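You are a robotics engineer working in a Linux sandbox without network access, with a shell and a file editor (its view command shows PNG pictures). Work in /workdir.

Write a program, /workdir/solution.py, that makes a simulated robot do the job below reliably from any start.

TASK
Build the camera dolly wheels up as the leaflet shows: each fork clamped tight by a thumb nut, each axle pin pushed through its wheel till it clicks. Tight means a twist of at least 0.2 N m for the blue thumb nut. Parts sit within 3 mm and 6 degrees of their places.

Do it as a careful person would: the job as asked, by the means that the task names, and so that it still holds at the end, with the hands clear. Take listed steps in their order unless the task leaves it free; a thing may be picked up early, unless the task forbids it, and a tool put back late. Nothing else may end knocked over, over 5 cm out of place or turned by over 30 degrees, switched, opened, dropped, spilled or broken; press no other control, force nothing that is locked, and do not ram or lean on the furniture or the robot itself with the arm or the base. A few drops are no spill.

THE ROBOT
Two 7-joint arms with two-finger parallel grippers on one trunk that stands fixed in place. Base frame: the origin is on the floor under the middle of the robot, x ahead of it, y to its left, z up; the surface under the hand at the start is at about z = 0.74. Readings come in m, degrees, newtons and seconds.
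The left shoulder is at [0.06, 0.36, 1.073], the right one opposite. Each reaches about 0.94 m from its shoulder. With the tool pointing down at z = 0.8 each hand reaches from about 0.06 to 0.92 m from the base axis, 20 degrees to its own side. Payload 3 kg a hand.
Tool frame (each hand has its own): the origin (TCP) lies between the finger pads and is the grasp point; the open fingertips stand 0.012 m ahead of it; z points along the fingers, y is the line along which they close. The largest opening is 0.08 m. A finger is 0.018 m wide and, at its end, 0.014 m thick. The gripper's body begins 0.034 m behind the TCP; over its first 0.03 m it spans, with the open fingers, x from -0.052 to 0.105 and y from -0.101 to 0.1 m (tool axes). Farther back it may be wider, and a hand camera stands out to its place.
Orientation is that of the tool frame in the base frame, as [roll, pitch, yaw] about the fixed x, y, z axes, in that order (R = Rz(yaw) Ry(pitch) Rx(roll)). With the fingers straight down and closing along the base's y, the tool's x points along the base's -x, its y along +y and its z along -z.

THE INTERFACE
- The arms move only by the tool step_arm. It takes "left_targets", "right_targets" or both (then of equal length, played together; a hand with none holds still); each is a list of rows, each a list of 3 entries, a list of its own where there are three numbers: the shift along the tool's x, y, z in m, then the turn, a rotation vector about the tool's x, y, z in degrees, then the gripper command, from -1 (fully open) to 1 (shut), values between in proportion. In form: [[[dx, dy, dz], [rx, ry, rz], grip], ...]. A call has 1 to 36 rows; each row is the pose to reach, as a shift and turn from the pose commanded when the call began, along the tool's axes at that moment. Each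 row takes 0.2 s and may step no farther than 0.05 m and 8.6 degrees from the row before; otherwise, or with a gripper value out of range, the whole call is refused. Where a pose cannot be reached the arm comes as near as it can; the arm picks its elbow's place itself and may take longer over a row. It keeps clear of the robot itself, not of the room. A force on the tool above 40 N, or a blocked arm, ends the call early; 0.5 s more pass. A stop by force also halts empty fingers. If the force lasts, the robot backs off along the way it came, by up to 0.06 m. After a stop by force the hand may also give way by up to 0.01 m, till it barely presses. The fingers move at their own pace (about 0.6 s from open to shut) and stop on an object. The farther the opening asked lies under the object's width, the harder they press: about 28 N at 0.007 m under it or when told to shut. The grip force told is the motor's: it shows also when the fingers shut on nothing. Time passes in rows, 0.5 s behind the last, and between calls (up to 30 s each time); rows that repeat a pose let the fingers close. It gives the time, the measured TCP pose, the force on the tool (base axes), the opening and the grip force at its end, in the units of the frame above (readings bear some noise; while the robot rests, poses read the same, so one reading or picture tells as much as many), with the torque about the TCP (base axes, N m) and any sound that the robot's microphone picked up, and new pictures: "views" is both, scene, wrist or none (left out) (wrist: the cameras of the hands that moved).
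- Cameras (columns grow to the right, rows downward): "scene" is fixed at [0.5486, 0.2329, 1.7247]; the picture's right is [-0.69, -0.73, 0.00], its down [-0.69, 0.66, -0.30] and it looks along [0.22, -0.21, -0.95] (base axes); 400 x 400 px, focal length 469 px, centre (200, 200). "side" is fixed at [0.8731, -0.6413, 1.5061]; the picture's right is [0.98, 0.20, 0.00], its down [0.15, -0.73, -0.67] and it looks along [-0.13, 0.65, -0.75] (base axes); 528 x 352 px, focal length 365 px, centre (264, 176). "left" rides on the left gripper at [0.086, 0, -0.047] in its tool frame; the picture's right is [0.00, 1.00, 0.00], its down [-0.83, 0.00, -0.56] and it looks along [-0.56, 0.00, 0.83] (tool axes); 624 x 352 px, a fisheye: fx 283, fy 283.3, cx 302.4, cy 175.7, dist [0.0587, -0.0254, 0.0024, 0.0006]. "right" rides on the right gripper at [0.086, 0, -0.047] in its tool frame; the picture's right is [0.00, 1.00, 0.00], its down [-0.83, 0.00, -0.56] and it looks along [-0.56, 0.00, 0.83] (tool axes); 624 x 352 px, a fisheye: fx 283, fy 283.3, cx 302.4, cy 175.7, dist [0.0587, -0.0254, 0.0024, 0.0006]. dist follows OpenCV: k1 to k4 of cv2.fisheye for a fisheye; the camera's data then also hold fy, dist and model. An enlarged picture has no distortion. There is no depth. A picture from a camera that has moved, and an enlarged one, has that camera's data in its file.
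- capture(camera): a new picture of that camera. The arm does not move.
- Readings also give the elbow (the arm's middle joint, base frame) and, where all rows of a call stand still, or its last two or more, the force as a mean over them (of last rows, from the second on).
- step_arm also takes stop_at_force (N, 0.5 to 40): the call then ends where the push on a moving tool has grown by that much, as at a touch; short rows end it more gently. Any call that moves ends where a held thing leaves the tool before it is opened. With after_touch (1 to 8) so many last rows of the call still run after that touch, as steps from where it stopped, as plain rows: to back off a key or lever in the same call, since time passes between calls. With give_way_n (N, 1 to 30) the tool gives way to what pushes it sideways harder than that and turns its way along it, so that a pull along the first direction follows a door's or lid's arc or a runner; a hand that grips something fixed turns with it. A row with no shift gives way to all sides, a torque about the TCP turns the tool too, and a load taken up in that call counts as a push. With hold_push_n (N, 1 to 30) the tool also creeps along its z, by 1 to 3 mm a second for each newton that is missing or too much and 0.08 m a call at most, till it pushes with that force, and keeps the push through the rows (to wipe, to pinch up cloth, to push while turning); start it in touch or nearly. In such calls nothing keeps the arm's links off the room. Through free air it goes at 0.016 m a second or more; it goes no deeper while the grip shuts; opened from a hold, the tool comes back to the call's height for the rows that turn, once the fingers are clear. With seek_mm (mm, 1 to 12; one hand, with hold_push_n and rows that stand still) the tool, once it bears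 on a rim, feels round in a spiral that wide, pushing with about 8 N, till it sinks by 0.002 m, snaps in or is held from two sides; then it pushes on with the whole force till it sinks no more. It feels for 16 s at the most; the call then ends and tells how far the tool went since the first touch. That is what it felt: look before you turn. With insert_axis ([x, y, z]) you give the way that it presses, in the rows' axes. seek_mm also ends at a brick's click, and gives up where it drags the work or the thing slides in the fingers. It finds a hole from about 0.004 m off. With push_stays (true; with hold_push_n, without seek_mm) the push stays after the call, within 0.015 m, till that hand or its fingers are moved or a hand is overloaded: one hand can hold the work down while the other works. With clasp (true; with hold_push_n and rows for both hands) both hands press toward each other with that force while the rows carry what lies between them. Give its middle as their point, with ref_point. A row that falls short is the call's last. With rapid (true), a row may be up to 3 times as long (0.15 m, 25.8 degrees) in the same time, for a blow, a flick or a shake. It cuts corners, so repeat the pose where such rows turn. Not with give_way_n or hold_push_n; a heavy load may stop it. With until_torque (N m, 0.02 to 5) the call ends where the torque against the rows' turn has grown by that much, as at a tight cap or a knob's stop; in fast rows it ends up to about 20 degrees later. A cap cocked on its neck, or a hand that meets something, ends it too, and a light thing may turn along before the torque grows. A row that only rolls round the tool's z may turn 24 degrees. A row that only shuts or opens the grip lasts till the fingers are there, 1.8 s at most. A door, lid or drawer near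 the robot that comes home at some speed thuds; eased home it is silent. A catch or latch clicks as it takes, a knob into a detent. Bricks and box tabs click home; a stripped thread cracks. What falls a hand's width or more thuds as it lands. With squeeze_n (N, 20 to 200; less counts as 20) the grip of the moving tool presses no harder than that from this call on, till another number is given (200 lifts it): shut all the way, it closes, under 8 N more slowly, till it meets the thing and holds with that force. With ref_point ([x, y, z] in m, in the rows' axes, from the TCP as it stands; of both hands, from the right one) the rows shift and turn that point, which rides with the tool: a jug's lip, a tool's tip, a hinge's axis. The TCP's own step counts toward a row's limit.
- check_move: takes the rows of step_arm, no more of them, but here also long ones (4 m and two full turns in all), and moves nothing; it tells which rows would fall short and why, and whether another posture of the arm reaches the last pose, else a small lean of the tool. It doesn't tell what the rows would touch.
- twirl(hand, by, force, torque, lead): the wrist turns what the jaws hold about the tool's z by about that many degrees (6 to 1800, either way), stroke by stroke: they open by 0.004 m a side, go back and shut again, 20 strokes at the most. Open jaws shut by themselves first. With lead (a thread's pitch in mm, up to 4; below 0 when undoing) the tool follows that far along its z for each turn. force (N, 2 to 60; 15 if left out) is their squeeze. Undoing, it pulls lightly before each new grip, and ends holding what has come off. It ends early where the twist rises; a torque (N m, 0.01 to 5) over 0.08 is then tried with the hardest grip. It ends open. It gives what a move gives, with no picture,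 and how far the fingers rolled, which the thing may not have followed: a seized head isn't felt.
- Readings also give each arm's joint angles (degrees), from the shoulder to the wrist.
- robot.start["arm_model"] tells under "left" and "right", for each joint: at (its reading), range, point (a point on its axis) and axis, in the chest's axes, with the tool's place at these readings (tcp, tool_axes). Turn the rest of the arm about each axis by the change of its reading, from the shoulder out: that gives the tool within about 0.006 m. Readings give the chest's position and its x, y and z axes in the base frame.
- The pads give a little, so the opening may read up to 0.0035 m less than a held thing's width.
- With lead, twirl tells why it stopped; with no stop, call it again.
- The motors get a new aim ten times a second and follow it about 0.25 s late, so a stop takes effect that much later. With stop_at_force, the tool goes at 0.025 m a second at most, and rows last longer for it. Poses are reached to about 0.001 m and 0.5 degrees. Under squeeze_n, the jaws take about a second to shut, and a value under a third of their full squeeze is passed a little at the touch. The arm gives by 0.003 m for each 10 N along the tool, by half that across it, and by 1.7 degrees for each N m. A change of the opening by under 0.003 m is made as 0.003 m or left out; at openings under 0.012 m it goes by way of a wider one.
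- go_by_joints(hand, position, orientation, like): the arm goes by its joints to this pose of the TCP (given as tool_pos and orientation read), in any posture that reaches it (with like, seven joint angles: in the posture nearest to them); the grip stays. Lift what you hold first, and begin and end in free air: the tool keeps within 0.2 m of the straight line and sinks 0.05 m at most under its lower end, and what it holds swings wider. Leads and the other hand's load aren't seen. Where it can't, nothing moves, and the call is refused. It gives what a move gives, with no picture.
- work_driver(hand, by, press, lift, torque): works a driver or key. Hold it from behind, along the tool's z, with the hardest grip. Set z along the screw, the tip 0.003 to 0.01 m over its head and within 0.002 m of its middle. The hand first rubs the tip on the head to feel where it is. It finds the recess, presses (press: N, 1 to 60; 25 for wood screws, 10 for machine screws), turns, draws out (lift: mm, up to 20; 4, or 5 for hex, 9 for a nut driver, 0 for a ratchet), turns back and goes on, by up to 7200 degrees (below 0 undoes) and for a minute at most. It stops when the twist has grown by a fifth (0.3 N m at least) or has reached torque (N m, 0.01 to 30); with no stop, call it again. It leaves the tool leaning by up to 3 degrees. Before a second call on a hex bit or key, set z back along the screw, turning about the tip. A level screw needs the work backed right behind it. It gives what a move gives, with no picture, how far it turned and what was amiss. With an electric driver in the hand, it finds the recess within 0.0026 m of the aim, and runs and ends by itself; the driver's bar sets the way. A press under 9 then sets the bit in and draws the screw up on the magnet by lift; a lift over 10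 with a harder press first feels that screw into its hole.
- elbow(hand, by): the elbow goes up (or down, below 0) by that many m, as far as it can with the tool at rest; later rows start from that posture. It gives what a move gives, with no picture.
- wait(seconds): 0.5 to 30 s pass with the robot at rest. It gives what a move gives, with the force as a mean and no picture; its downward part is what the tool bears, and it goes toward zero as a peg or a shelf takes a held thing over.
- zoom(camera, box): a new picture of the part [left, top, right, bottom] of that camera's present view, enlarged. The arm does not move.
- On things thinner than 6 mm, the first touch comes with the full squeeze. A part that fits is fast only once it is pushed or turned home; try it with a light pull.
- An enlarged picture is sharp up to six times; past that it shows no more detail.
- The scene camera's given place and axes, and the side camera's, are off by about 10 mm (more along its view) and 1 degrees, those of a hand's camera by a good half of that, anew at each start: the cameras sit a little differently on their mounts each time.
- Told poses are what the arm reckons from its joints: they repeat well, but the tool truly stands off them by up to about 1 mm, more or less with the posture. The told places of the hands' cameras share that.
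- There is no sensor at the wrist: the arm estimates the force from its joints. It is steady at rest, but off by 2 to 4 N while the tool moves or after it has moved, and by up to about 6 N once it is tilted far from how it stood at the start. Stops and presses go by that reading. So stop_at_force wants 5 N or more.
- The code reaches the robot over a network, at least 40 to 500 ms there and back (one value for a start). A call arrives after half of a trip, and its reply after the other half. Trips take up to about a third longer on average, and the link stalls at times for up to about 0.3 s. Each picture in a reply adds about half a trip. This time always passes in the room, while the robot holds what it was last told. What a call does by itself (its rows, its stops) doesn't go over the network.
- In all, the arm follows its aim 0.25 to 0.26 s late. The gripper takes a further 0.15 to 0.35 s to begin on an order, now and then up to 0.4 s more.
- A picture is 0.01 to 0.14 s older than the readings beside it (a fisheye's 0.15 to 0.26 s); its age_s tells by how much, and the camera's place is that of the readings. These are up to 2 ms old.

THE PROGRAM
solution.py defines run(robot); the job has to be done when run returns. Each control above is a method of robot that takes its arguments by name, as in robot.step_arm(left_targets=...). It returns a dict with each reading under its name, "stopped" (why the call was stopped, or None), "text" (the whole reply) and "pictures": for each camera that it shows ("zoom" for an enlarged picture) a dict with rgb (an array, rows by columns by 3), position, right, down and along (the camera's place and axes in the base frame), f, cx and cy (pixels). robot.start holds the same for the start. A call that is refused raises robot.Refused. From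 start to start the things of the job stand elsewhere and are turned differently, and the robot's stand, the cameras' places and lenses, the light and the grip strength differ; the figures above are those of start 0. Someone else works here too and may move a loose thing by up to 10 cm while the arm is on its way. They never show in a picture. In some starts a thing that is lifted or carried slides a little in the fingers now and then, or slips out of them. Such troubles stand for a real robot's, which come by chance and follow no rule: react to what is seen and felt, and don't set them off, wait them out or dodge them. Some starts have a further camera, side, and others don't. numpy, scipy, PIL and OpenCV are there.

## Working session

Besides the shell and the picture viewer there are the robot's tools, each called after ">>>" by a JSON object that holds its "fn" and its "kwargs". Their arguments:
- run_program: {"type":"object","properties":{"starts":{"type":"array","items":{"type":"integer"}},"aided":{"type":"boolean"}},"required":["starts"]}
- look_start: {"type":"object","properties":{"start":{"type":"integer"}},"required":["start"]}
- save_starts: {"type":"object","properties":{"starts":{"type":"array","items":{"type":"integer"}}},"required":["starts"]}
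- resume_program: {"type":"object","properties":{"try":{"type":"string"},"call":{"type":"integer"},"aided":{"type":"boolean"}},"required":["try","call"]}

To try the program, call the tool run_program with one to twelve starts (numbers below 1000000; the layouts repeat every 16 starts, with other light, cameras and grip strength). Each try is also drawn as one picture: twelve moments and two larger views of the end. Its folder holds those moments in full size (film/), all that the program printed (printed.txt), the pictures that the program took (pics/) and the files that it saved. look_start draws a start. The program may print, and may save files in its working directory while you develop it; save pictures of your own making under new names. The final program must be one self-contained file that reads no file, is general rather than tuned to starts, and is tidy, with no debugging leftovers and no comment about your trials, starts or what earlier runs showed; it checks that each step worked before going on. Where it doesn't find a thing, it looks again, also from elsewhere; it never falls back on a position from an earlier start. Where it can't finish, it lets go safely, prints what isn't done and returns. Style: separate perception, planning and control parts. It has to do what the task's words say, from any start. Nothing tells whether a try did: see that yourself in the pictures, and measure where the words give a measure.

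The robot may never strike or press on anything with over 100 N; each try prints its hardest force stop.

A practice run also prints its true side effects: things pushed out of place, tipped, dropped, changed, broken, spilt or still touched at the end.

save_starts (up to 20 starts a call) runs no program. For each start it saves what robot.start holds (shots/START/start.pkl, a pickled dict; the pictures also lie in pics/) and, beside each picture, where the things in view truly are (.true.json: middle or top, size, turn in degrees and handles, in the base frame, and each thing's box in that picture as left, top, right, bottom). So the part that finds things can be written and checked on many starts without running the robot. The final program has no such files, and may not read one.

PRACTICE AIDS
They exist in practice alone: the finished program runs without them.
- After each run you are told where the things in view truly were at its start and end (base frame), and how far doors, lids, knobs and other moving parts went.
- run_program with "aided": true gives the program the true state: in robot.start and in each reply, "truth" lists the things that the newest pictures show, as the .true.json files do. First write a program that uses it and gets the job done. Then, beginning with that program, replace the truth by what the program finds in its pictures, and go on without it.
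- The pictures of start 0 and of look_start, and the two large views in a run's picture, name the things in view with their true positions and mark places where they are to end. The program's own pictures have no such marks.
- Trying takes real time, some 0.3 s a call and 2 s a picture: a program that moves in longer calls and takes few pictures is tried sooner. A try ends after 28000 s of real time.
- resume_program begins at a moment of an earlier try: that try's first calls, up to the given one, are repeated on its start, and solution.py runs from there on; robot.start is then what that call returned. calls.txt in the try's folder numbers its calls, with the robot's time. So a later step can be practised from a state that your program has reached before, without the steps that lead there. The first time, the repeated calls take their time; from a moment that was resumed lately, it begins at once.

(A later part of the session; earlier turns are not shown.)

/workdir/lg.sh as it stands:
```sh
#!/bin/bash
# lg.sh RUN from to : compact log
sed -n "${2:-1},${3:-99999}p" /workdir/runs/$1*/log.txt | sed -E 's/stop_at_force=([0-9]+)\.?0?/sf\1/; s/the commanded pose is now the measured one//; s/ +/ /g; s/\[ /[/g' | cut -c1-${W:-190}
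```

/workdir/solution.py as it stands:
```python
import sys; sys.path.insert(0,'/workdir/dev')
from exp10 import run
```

>>> {"fn": "run_program", "kwargs": {"starts": [7,13,3,10], "aided": true}}

```text
start 7: the program ran to its end; ended at 239 s after 79 calls; force stops 0; side effects: none; picture: runs/034_start7/film.png
truly, at the start (base frame, m): dolly deck middle [0.788, -0.024, 0.75], turned -94.0 degrees; wheel fork middle [0.638, 0.032, 0.761], turned 82.0 degrees; dolly wheel middle [0.924, 0.215, 0.771], turned 158.0 degrees; wheel fork middle [0.627, 0.138, 0.761], turned 107.0 degrees; dolly wheel middle [0.904, 0.169, 0.771], turned 158.0 degrees; wheel fork middle [0.645, -0.09, 0.761], turned -100.0 degrees; dolly wheel middle [0.858, -0.251, 0.771], turned 169.0 degrees; wheel fork middle [0.59, -0.212, 0.761], turned -89.0 degrees; dolly wheel middle [0.85, -0.3, 0.771], turned 169.0 degrees; blue thumb nut middle [0.734, 0.16, 0.748], turned -111.0 degrees; axle pin middle [0.814, 0.239, 0.756], turned -174.0 degrees; blue thumb nut middle [0.635, 0.241, 0.748], turned -52.0 degrees; axle pin middle [0.853, 0.222, 0.756], turned -174.0 degrees; blue thumb nut middle [0.666, -0.201, 0.748], turned -102.0 degrees; axle pin middle [0.745, -0.261, 0.756], turned -161.0 degrees; blue thumb nut middle [0.638, -0.287, 0.748], turned -80.0 degrees
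truly, at the end (base frame, m): dolly deck middle [0.788, -0.024, 0.75], turned -94.0 degrees; wheel fork middle [0.638, 0.032, 0.761], turned 82.0 degrees; dolly wheel middle [0.896, 0.223, 0.771], turned -26.0 degrees; wheel fork middle [0.627, 0.138, 0.761], turned 107.0 degrees; dolly wheel middle [0.728, 0.324, 0.765], turned 60.0 degrees; wheel fork middle [0.645, -0.09, 0.761], turned -100.0 degrees; dolly wheel middle [0.831, -0.245, 0.771], turned 170.0 degrees; wheel fork middle [0.59, -0.212, 0.761], turned -89.0 degrees; dolly wheel middle [0.824, -0.294, 0.771], turned 172.0 degrees; blue thumb nut middle [0.734, 0.16, 0.748], turned -111.0 degrees; axle pin middle [0.786, 0.251, 0.756], turned -51.0 degrees; blue thumb nut middle [0.635, 0.241, 0.748], turned -52.0 degrees; axle pin middle [0.825, 0.233, 0.756], turned -177.0 degrees; blue thumb nut middle [0.666, -0.201, 0.748], turned -102.0 degrees; axle pin middle [0.717, -0.256, 0.756], turned -162.0 degrees; blue thumb nut middle [0.638, -0.287, 0.748], turned -80.0 degrees

start 13: the program ran to its end; ended at 195 s after 77 calls; force stops 0; side effects: none; picture: runs/034_start13/film.png
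truly, at the start (base frame, m): dolly deck middle [0.763, -0.013, 0.75], turned -90.0 degrees; wheel fork middle [0.609, 0.011, 0.761], turned 99.0 degrees; dolly wheel middle [0.911, 0.25, 0.771], turned -163.0 degrees; wheel fork middle [0.619, 0.122, 0.761], turned 69.0 degrees; dolly wheel middle [0.925, 0.202, 0.771], turned -163.0 degrees; wheel fork middle [0.618, -0.104, 0.761], turned -84.0 degrees; dolly wheel middle [0.861, -0.254, 0.771], turned -172.0 degrees; wheel fork middle [0.631, -0.208, 0.761], turned -79.0 degrees; dolly wheel middle [0.869, -0.304, 0.771], turned -172.0 degrees; blue thumb nut middle [0.711, 0.311, 0.748], turned -87.0 degrees; axle pin middle [0.811, 0.199, 0.756], turned -135.0 degrees; blue thumb nut middle [0.704, 0.157, 0.748], turned -94.0 degrees; axle pin middle [0.852, 0.21, 0.756], turned -135.0 degrees; blue thumb nut middle [0.697, -0.395, 0.748], turned -93.0 degrees; axle pin middle [0.757, -0.299, 0.756], turned -143.0 degrees; blue thumb nut middle [0.634, -0.301, 0.748], turned -71.0 degrees
truly, at the end (base frame, m): dolly deck middle [0.763, -0.013, 0.75], turned -90.0 degrees; wheel fork middle [0.609, 0.011, 0.761], turned 99.0 degrees; dolly wheel middle [0.884, 0.24, 0.771], turned 13.0 degrees; wheel fork middle [0.619, 0.122, 0.761], turned 69.0 degrees; dolly wheel middle [0.787, 0.359, 0.765], turned 31.0 degrees; wheel fork middle [0.618, -0.104, 0.761], turned -84.0 degrees; dolly wheel middle [0.832, -0.256, 0.771], turned -170.0 degrees; wheel fork middle [0.631, -0.208, 0.761], turned -79.0 degrees; dolly wheel middle [0.842, -0.305, 0.771], turned -169.0 degrees; blue thumb nut middle [0.711, 0.311, 0.748], turned -87.0 degrees; axle pin middle [0.783, 0.191, 0.756], turned -136.0 degrees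; blue thumb nut middle [0.704, 0.157, 0.748], turned -94.0 degrees; axle pin middle [0.825, 0.202, 0.756], turned -137.0 degrees; blue thumb nut middle [0.697, -0.395, 0.748], turned -93.0 degrees; axle pin middle [0.728, -0.304, 0.756], turned -142.0 degrees; blue thumb nut middle [0.634, -0.301, 0.748], turned -71.0 degrees

start 3: the program ran to its end; ended at 189 s after 75 calls; force stops 0; side effects: none; picture: runs/034_start3/film.png
truly, at the start (base frame, m): dolly deck middle [0.787, -0.02, 0.75], turned -76.0 degrees; wheel fork middle [0.604, 0.033, 0.761], turned 88.0 degrees; dolly wheel middle [0.919, 0.227, 0.771], turned 168.0 degrees; wheel fork middle [0.618, 0.162, 0.761], turned 98.0 degrees; dolly wheel middle [0.908, 0.178, 0.771], turned 168.0 degrees; wheel fork middle [0.615, -0.099, 0.761], turned -80.0 degrees; dolly wheel middle [0.857, -0.303, 0.771], turned 159.0 degrees; wheel fork middle [0.632, -0.208, 0.761], turned -88.0 degrees; dolly wheel middle [0.839, -0.35, 0.771], turned 159.0 degrees; blue thumb nut middle [0.721, 0.287, 0.748], turned -72.0 degrees; axle pin middle [0.807, 0.231, 0.756], turned -164.0 degrees; blue thumb nut middle [0.697, 0.16, 0.748], turned -85.0 degrees; axle pin middle [0.848, 0.221, 0.756], turned -164.0 degrees; blue thumb nut middle [0.635, -0.362, 0.748], turned -98.0 degrees; axle pin middle [0.744, -0.291, 0.756], turned -172.0 degrees; blue thumb nut middle [0.605, -0.289, 0.748], turned -120.0 degrees
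truly, at the end (base frame, m): dolly deck middle [0.787, -0.02, 0.75], turned -76.0 degrees; wheel fork middle [0.604, 0.033, 0.761], turned 88.0 degrees; dolly wheel middle [0.788, 0.385, 0.765], turned 61.0 degrees; wheel fork middle [0.618, 0.162, 0.761], turned 98.0 degrees; dolly wheel middle [0.878, 0.183, 0.771], turned -14.0 degrees; wheel fork middle [0.615, -0.099, 0.761], turned -80.0 degrees; dolly wheel middle [0.829, -0.29, 0.771], turned -19.0 degrees; wheel fork middle [0.632, -0.208, 0.761], turned -88.0 degrees; dolly wheel middle [0.813, -0.337, 0.771], turned -18.0 degrees; blue thumb nut middle [0.721, 0.287, 0.748], turned -72.0 degrees; axle pin middle [0.778, 0.238, 0.756], turned -165.0 degrees; blue thumb nut middle [0.697, 0.16, 0.748], turned -85.0 degrees; axle pin middle [0.82, 0.227, 0.756], turned -166.0 degrees; blue thumb nut middle [0.635, -0.362, 0.748], turned -98.0 degrees; axle pin middle [0.716, -0.282, 0.756], turned -171.0 degrees; blue thumb nut middle [0.605, -0.289, 0.748], turned -120.0 degrees

start 10: the program ran to its end; ended at 196 s after 76 calls; force stops 0; side effects: none; picture: runs/034_start10/film.png
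truly, at the start (base frame, m): dolly deck middle [0.785, -0.067, 0.75], turned -86.0 degrees; wheel fork middle [0.692, 0.14, 0.761], turned 93.0 degrees; dolly wheel middle [0.913, 0.19, 0.771], turned 167.0 degrees; wheel fork middle [0.599, 0.147, 0.761], turned 105.0 degrees; dolly wheel middle [0.9, 0.142, 0.771], turned 167.0 degrees; wheel fork middle [0.625, -0.093, 0.761], turned -79.0 degrees; dolly wheel middle [0.86, -0.305, 0.771], turned 168.0 degrees; wheel fork middle [0.612, -0.228, 0.761], turned -83.0 degrees; dolly wheel middle [0.85, -0.355, 0.771], turned 168.0 degrees; blue thumb nut middle [0.717, 0.229, 0.748], turned -69.0 degrees; axle pin middle [0.801, 0.197, 0.756], turned -166.0 degrees; blue thumb nut middle [0.796, 0.317, 0.748], turned -57.0 degrees; axle pin middle [0.841, 0.186, 0.756], turned -166.0 degrees; blue thumb nut middle [0.639, -0.366, 0.748], turned -102.0 degrees; axle pin middle [0.746, -0.312, 0.756], turned -163.0 degrees; blue thumb nut middle [0.658, -0.309, 0.748], turned -110.0 degrees
truly, at the end (base frame, m): dolly deck middle [0.785, -0.067, 0.75], turned -86.0 degrees; wheel fork middle [0.692, 0.14, 0.761], turned 93.0 degrees; dolly wheel middle [0.696, 0.323, 0.765], turned 60.0 degrees; wheel fork middle [0.599, 0.147, 0.761], turned 105.0 degrees; dolly wheel middle [0.873, 0.148, 0.771], turned 166.0 degrees; wheel fork middle [0.625, -0.093, 0.761], turned -79.0 degrees; dolly wheel middle [0.833, -0.299, 0.771], turned 169.0 degrees; wheel fork middle [0.612, -0.228, 0.761], turned -83.0 degrees; dolly wheel middle [0.823, -0.348, 0.771], turned 170.0 degrees; blue thumb nut middle [0.717, 0.229, 0.748], turned -69.0 degrees; axle pin middle [0.772, 0.204, 0.756], turned -165.0 degrees; blue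 thumb nut middle [0.796, 0.317, 0.748], turned -57.0 degrees; axle pin middle [0.814, 0.193, 0.756], turned -166.0 degrees; blue thumb nut middle [0.639, -0.366, 0.748], turned -102.0 degrees; axle pin middle [0.718, -0.306, 0.756], turned -177.0 degrees; blue thumb nut middle [0.658, -0.309, 0.748], turned -110.0 degrees
```

```bash
cd /workdir && n=$(grep -n "detect p1 wheel" runs/034_start7/log.txt | cut -d: -f1); W=200 ./lg.sh 034_start7 $n $((n+48)); grep -h "detect p[0-9]* wheel" runs/033_start39/log.txt | cut -c1-150
```

```text
 94.6 #28 r 7 [699.3 -328.6 992.5] hd-0/14 F [0.9 0. 0.2] Tz -0.18 w80.0/0 j7 1.3 
 97.8 #30 r 9 [699.9 -79.8 991.2] hd0/14 F [0.3 0.8 -0.3] Tz 0.04 w80.0/0 j7 21.9 
 97.8 #31 == calibration_forks right 
 97.8 #31 detect p13 fork 14.8s 0.62[590.8 -216.4 753.7]/-87/t0 0.31[955.5 -276.9 754.9]/-87/t0 0.21[756.1 -296.3 757.9]/-12/t0
 97.8 #31 detect p14 fork 13.5s 0.62[591.3 -213.3 753.3]/-87/t0 0.57[637.6 27.1 752.4]/82/t0 0.56[644.6 -91.9 755.8]/-99/t0
 97.8 #31 == calibrate right [589.8 -188.5 738.6]
 114.8 #32 r 9 [593. -218.1 831. ] hd0/0 F [-0.4 0.5 -0.5] Tz -0.14 w80.0/0 j7 14.5 
 114.8 #33 relocate p15 fork 0.66 [-0.9 1. -3.5 0. 0.3 -0. ] at [590.8 -187.6 735.1] -88.0 
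 114.8 #33 mount [-0.0, 2.83, -4.15, 0.05, -0.04, -0.03] 0.03
 119.1 #34 r 15 [591.7 -197.1 907.8] hd90/25 F [-0.3 -1.3 0.8] Tz -0.07 w80.0/0 j7 -46.9 
 119.1 #35 relocate p16 fork 0.79 [-4.7 2. 0. 0.5 -0.4 -0.3] at [592.5 -183. 740. ] -88.2 
 119.1 #35 mount [1.91, 0.65, -5.23, -0.06, 0.42, -0.38] 0.09
 124.2 #36 r 16 [584.9 -209.6 826.7] hd-180/0 F [-0.1 -0.4 0. ] Tz 0.04 w80.0/0 j7 -149.0 
 124.2 #37 relocate p17 fork 0.65 [-1. 0.7 -0.8 0.4 -0.1 0.1] at [588.9 -183.6 739.2] -87.6 
 124.2 #37 mount [4.2, 0.85, -5.38, -0.14, -0.25, 0.3] 0.12
 128.1 #38 r 13 [597.5 -234.1 840.4] hd100/10 F [-0.3 1.2 -1.4] Tz 0.01 w80.0/0 j7 -94.3 
 128.1 #39 relocate p18 fork 0.62 [0.1 0.2 0.6 0.1 0.1 -0. ] at [589.4 -184.2 740.6] -88.6 
 128.1 #39 mount [4.31, 0.69, -5.26, -0.18, -0.27, 0.36] 0.15
 133.0 #40 r 15 [614.7 -205.6 867.3] hd20/25 F [2.3 -0.6 1.7] Tz -0.29 w80.0/0 j7 -3.6 
 133.0 #41 relocate p19 fork 0.77 [0.1 -0.3 0.9 -0.1 -0.6 0.1] at [588.9 -184.1 740.9] -88.6 
 133.0 #41 mount [4.28, 0.62, -5.16, -0.21, -0.27, 0.38] 0.15
 133.0 #41 -> calibrate True
 133.0 #41 detect p14 deck 4.8s 0.59[788.5 -24.1 747.9]/86/t0 0.20[782.3 -124.2 748. ]/86/t0
 133.0 #41 detect p6 fork 7.3s 0.67[622.3 137.6 755. ]/106/t0 0.30[924.6 128.7 755. ]/141/t0 0.26[668.1 70.7 755. ]/-176/t0 0.26[702. 113.9 755. ]/92/t0
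 133.0 #41 detect p7 fork 7.7s 0.76[635.7 32. 755.1]/81/t0 0.71[640.5 -89.9 755.1]/-100/t0 0.71[625.9 138.8 755. ]/106/t0 0.33[664.4 139.6 755. ]/-163/t0 0.27[637.3 -143.5 755. ]/88/t0
 133.0 #41 detect p13 fork 6.4s 0.56[591.4 -211.3 755. ]/-88/t0 0.32[961.6 -276.3 755. ]/-90/t0 0.29[847.5 -325.2 755. ]/88/t0 0.25[861.3 -273.8 755. ]/-99/t0 0.25[737.9 -274.1 755. ]/-99/t0
 133.0 #41 detect p14 fork 7.4s 0.65[644.4 -89.5 755. ]/-100/t0 0.60[589.9 -211.2 755. ]/-88/t0 0.59[638.5 31.7 755. ]/82/t0 0.22[921.7 -99.5 755. ]/179/t0 0.21[961.3 -204.7 755. ]/88/t0
 133.0 #41 detect p6 nut 0.1s 0.75[632.6 241.1 750. ]/0/t0 0.70[729.8 159.6 750. ]/0/t0
 133.0 #41 detect p7 nut 0.3s 0.85[660.1 -200.9 750. ]/0/t0 0.74[636.5 241.4 750. ]/0/t0 0.70[733.4 159.9 750. ]/0/t0
 133.0 #41 detect p13 nut 0.1s 0.75[666.8 -200.5 750. ]/0/t0 0.58[638.8 -286.2 750. ]/0/t0
 133.0 #41 detect p14 nut 0.1s 0.71[665.3 -199.7 750. ]/0/t0
 133.0 #41 detect p6 wheel 0.9s 0.52[898.2 159.3 771. ]/47/t0
 133.0 #41 detect p7 wheel 0.7s 
 133.0 #41 detect p13 wheel 0.9s 0.61[849.8 -301.3 771. ]/81/t0 0.38[858.6 -249.9 771. ]/75/t0
 133.0 #41 detect p14 wheel 0.8s 
 133.0 #41 detect p6 pin 0.8s 0.72[811.3 236.6 755.5]/66/t0
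 133.0 #41 detect p7 pin 0.6s 0.44[814.2 237.9 755.5]/68/t0
 133.0 #41 detect p13 pin 0.8s 0.68[746.1 -260.6 755.5]/-99/t0 0.68[787.6 -267.8 755.5]/-100/t0
 133.0 #41 detect p14 pin 0.7s 0.61[744.1 -259.8 755.5]/-99/t0 0.58[785.5 -267.4 755.5]/-100/t0
 133.0 #41 far [898.2 159.3 771. ] False
 133.0 #41 == seize left wheel [898.2 159.3 771. ] 
 165.9 #42 r 9 [520.4 -400.1 960.6] hd-0/0 F [-0.7 0.5 0.5] Tz -0.03 w80.0/0 j7 -3.7 
 169.5 #43 l 14 [869.1 185.6 844.6] hd-43/27 F [-1.8 1. 3. ] Tz 0.01 w30.7/0 j7 -40.1 
 169.5 #44 relocate p20 wheel 0.70 [11.6 4.8 -0.1 0. -0. 17.1] at [902.6 171. 770.9] 64.4 col1
 172.3 #45 l 4 [883.6 179.9 818.4] hd-26/25 F [-1.3 0.5 3.8] Tz 0.01 w30.7/0 j7 -17.9 
 174.9 #46 l 9 sf8 [893.1 176.2 791.3] hd-26/25 F [-1.5 1. 4. ] Tz 0.05 w30.7/0 j7 -17.8 
 176.5 #47 l 2 [894.1 175.8 791.6] hd-26/25 F [-2.7 -0.2 4.1] Tz 0.1 w17.8/29 j7 -17.6 
 178.0 #48 l 4 [893.6 176.1 823. ] hd-25/25 F [-1.2 0.8 2.5] Tz 0.01 w17.8/29 j7 -17.2 
 180.2 #49 l 7 [833.2 175.6 853.7] hd-25/25 F [-0.1 -0.3 3. ] Tz -0.05 w17.8/30 j7 -16.4 
 180.2 #49 held 17.8
 180.2 #49 == lay_down left
 185.1 #50 l 19 [730.5 330.3 812.4] hd-120/0 F [-0.6 0.6 0.9] Tz 0.09 w17.8/29 j7 -104.0 
 187.7 #51 l 9 sf8 [730.9 329.8 789.1] hd-120/0 F [-0.9 0.3 3. ] Tz -0.01 w17.8/29 j7 -104.0 TOUCH9 
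 189.1 #52 l 2 [730.9 329.8 789. ] hd-120/0 F [-1. 0.2 2.3] Tz 0.0 w27.7/0 j7 -104.0 
 190.7 #53 l 4 [730.7 329.6 828.2] hd-120/0 F [-0.4 -0.2 1. ] Tz -0.04 w27.7/0 j7 -104.8 
 190.7 #53 == draw_rack left [815. 244.8 755.5]
 190.7 #53 == seize left pin [815. 244.8 755.5] 
 193.0 #54 l 7 [818.3 253.5 823.8] hd-114/0 F [-0.2 0.7 2.7] Tz 0.04 w27.7/0 j7 -96.9 
 193.0 #55 relocate p21 pin 0.86 [4.4 -1. 0. -0. -0. -0.5] at [817.6 248.4 755.5] 65.7 col1
 195.3 #56 l 2 [821.7 257.1 790.2] hd-114/0 F [0.2 0. 2. ] Tz -0.03 w27.7/0 j7 -97.8 
 197.8 #57 l 9 sf8 [821.4 256.1 762.6] hd-115/0 F [-0.8 -0.1 2.4] Tz -0.02 w27.7/0 j7 -98.3 
 199.4 #58 l 2 [821.4 256.2 762.7] hd-115/0 F [-1. -0.1 2.2] Tz -0.02 w14.6/29 j7 -98.3 
 201.6 #59 l 7 [793.7 268.1 762.6] hd-115/0 F [1.6 -1.3 1.4] Tz 0.04 w14.6/28 j7 -97.0 
 203.2 #60 l 2 [793.7 268.1 762.5] hd-115/0 F [0.8 -0.4 1.1] Tz 0.01 w24.7/0 j7 -97.0 
 204.7 #61 l 4 [793.9 268.4 802.6] hd-115/0 F [0.9 0. 1.3] Tz -0.12 w24.7/0 j7 -97.2 
 209.1 #62 l 18 [774.2 249.2 846.9] hd0/10 F [-0.5 -0.1 2.1] Tz 0.01 w24.7/0 j7 10.3 
 209.1 #63 relocate p22 pin 0.81 [-0.9 -0.3 0. 0. -0. -0.6] at [790.2 259.8 755.6] 65.1 col1
 209.1 #63 == draw_rack right [744.6 -269.5 755.5]
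 209.1 #63 == seize right pin [744.6 -269.5 755.5] 
 213.0 #64 l 12 [519.8 399.5 958.4] hd0/0 F [0.2 -0.3 1.1] Tz 0.02 w24.7/0 j7 -4.2 
 216.4 #65 r 13 [739.6 -277.4 823.6] hd80/2 F [-1.2 0. -0.6] Tz -0.02 w28.6/0 j7 -70.2 
 216.4 #66 relocate p23 pin 0.87 [0.4 -0.9 0. -0. 0. -0.1] at [743.6 -269.7 755.5] -99.5 col1
 218.2 #67 r 2 [740.1 -278.5 789.8] hd81/3 F [-0.1 -0.7 -0.9] Tz 0.1 w28.6/0 j7 -70.8 
 220.6 #68 r 8 sf8 [742.4 -278.8 762. ] hd80/3 F [-0.3 0. 0.5] Tz 0.0 w28.6/0 j7 -70.1 
 222.3 #69 r 2 [742.4 -278.7 761.9] hd80/3 F [-0.4 -0.1 0.4] Tz 0.01 w14.6/29 j7 -70.1 
 224.5 #70 r 7 [712.9 -273.4 762.4] hd80/2 F [2.9 -0.8 -1.4] Tz 0.06 w14.6/29 j7 -68.8 
 226.1 #71 r 2 [712.9 -273.4 762.3] hd80/3 F [0. -0.1 -1.5] Tz 0.09 w24.7/0 j7 -68.8 
 227.7 #72 r 4 [711.2 -273.4 802.3] hd80/3 F [0.1 0.1 -1.7] Tz -0.03 w24.7/0 j7 -68.9 
 231.0 #73 r 13 [797.5 -299.7 857.1] hd0/10 F [-1.7 1.3 -1.7] Tz -0.09 w24.7/0 j7 -1.7 
 231.0 #74 relocate p24 wheel 0.71 [1.1 0.6 0. 0. 0. 2.2] at [819.8 -295.1 771. ] 83.6 col1
 233.2 #75 r 4 [733.4 -274.8 840.7] hd0/10 F [-0.4 0. -1.1] Tz 0.11 w24.7/0 j7 0.2 
 233.2 #76 relocate p25 pin 0.70 [-0.8 0.8 -0. -0. -0. 2. ] at [757.3 -271. 755.5] -98.6 col1
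 235.2 #77 r 3 [691.6 -268.4 840.9] hd0/10 F [-0.4 1.2 -2. ] Tz -0.07 w24.7/0 j7 1.5 
 235.2 #78 relocate p26 pin 0.70 [-0.2 0.9 -0. 0. -0. -1.1] at [715. -264.7 755.5] -100.6 col1
 235.2 #78 == withdraw
 235.2 #78 == free_hand
 238.5 #79 r 10 [519.4 -399. 960.8] hd-0/0 F [-0.1 0.6 0.6] Tz -0.07 w24.7/0 j7 -2.3 
 238.5 #79 END real 341s pics 26
  79.0 #31 detect p1 wheel 2.1s 0.72[903.4 167.9 771. ]/67/t0 0.70[923.5 213.5 771. ]/67/t0
  79.0 #31 detect p2 wheel 1.6s 0.58[901.9 167.3 771. ]/65/t0
  79.0 #31 detect p8 wheel 1.5s 0.74[ 848.2 -300.3  771. ]/81/t0 0.67[ 855.8 -251.2  771. ]/82/t0 0.23[ 866.4 -281.1  771. ]/134/t0
  79.0 #31 detect p9 wheel 1.4s 0.42[ 849.6 -300.4  771. ]/76/t0 0.25[ 834.8 -245.8  771. ]/67/t0 0.18[ 853.  -265.2  771. ]/45/t0
```

```bash
cd /workdir; ls; cat build.sh; cat dev/wrapper.py; cat lg.sh
```

```text
__pycache__
build.sh
dev
lay.py
lg.sh
m1.png
m2.png
mont.py
o1.txt
o2.txt
pics
runs
shots
solution.py
src
src_v1
start0
#!/bin/bash
cd /workdir; cat src/[0-9]*.py > dev/sol.py; [ "$1" = "-f" ] && cp dev/sol.py solution.py; true
import sys; sys.path.insert(0,'/workdir/dev')
import harness
def run(robot): harness.go(robot)
#!/bin/bash
# lg.sh RUN from to : compact log
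sed -n "${2:-1},${3:-99999}p" /workdir/runs/$1*/log.txt | sed -E 's/stop_at_force=([0-9]+)\.?0?/sf\1/; s/the commanded pose is now the measured one//; s/ +/ /g; s/\[ /[/g' | cut -c1-${W:-190}
```

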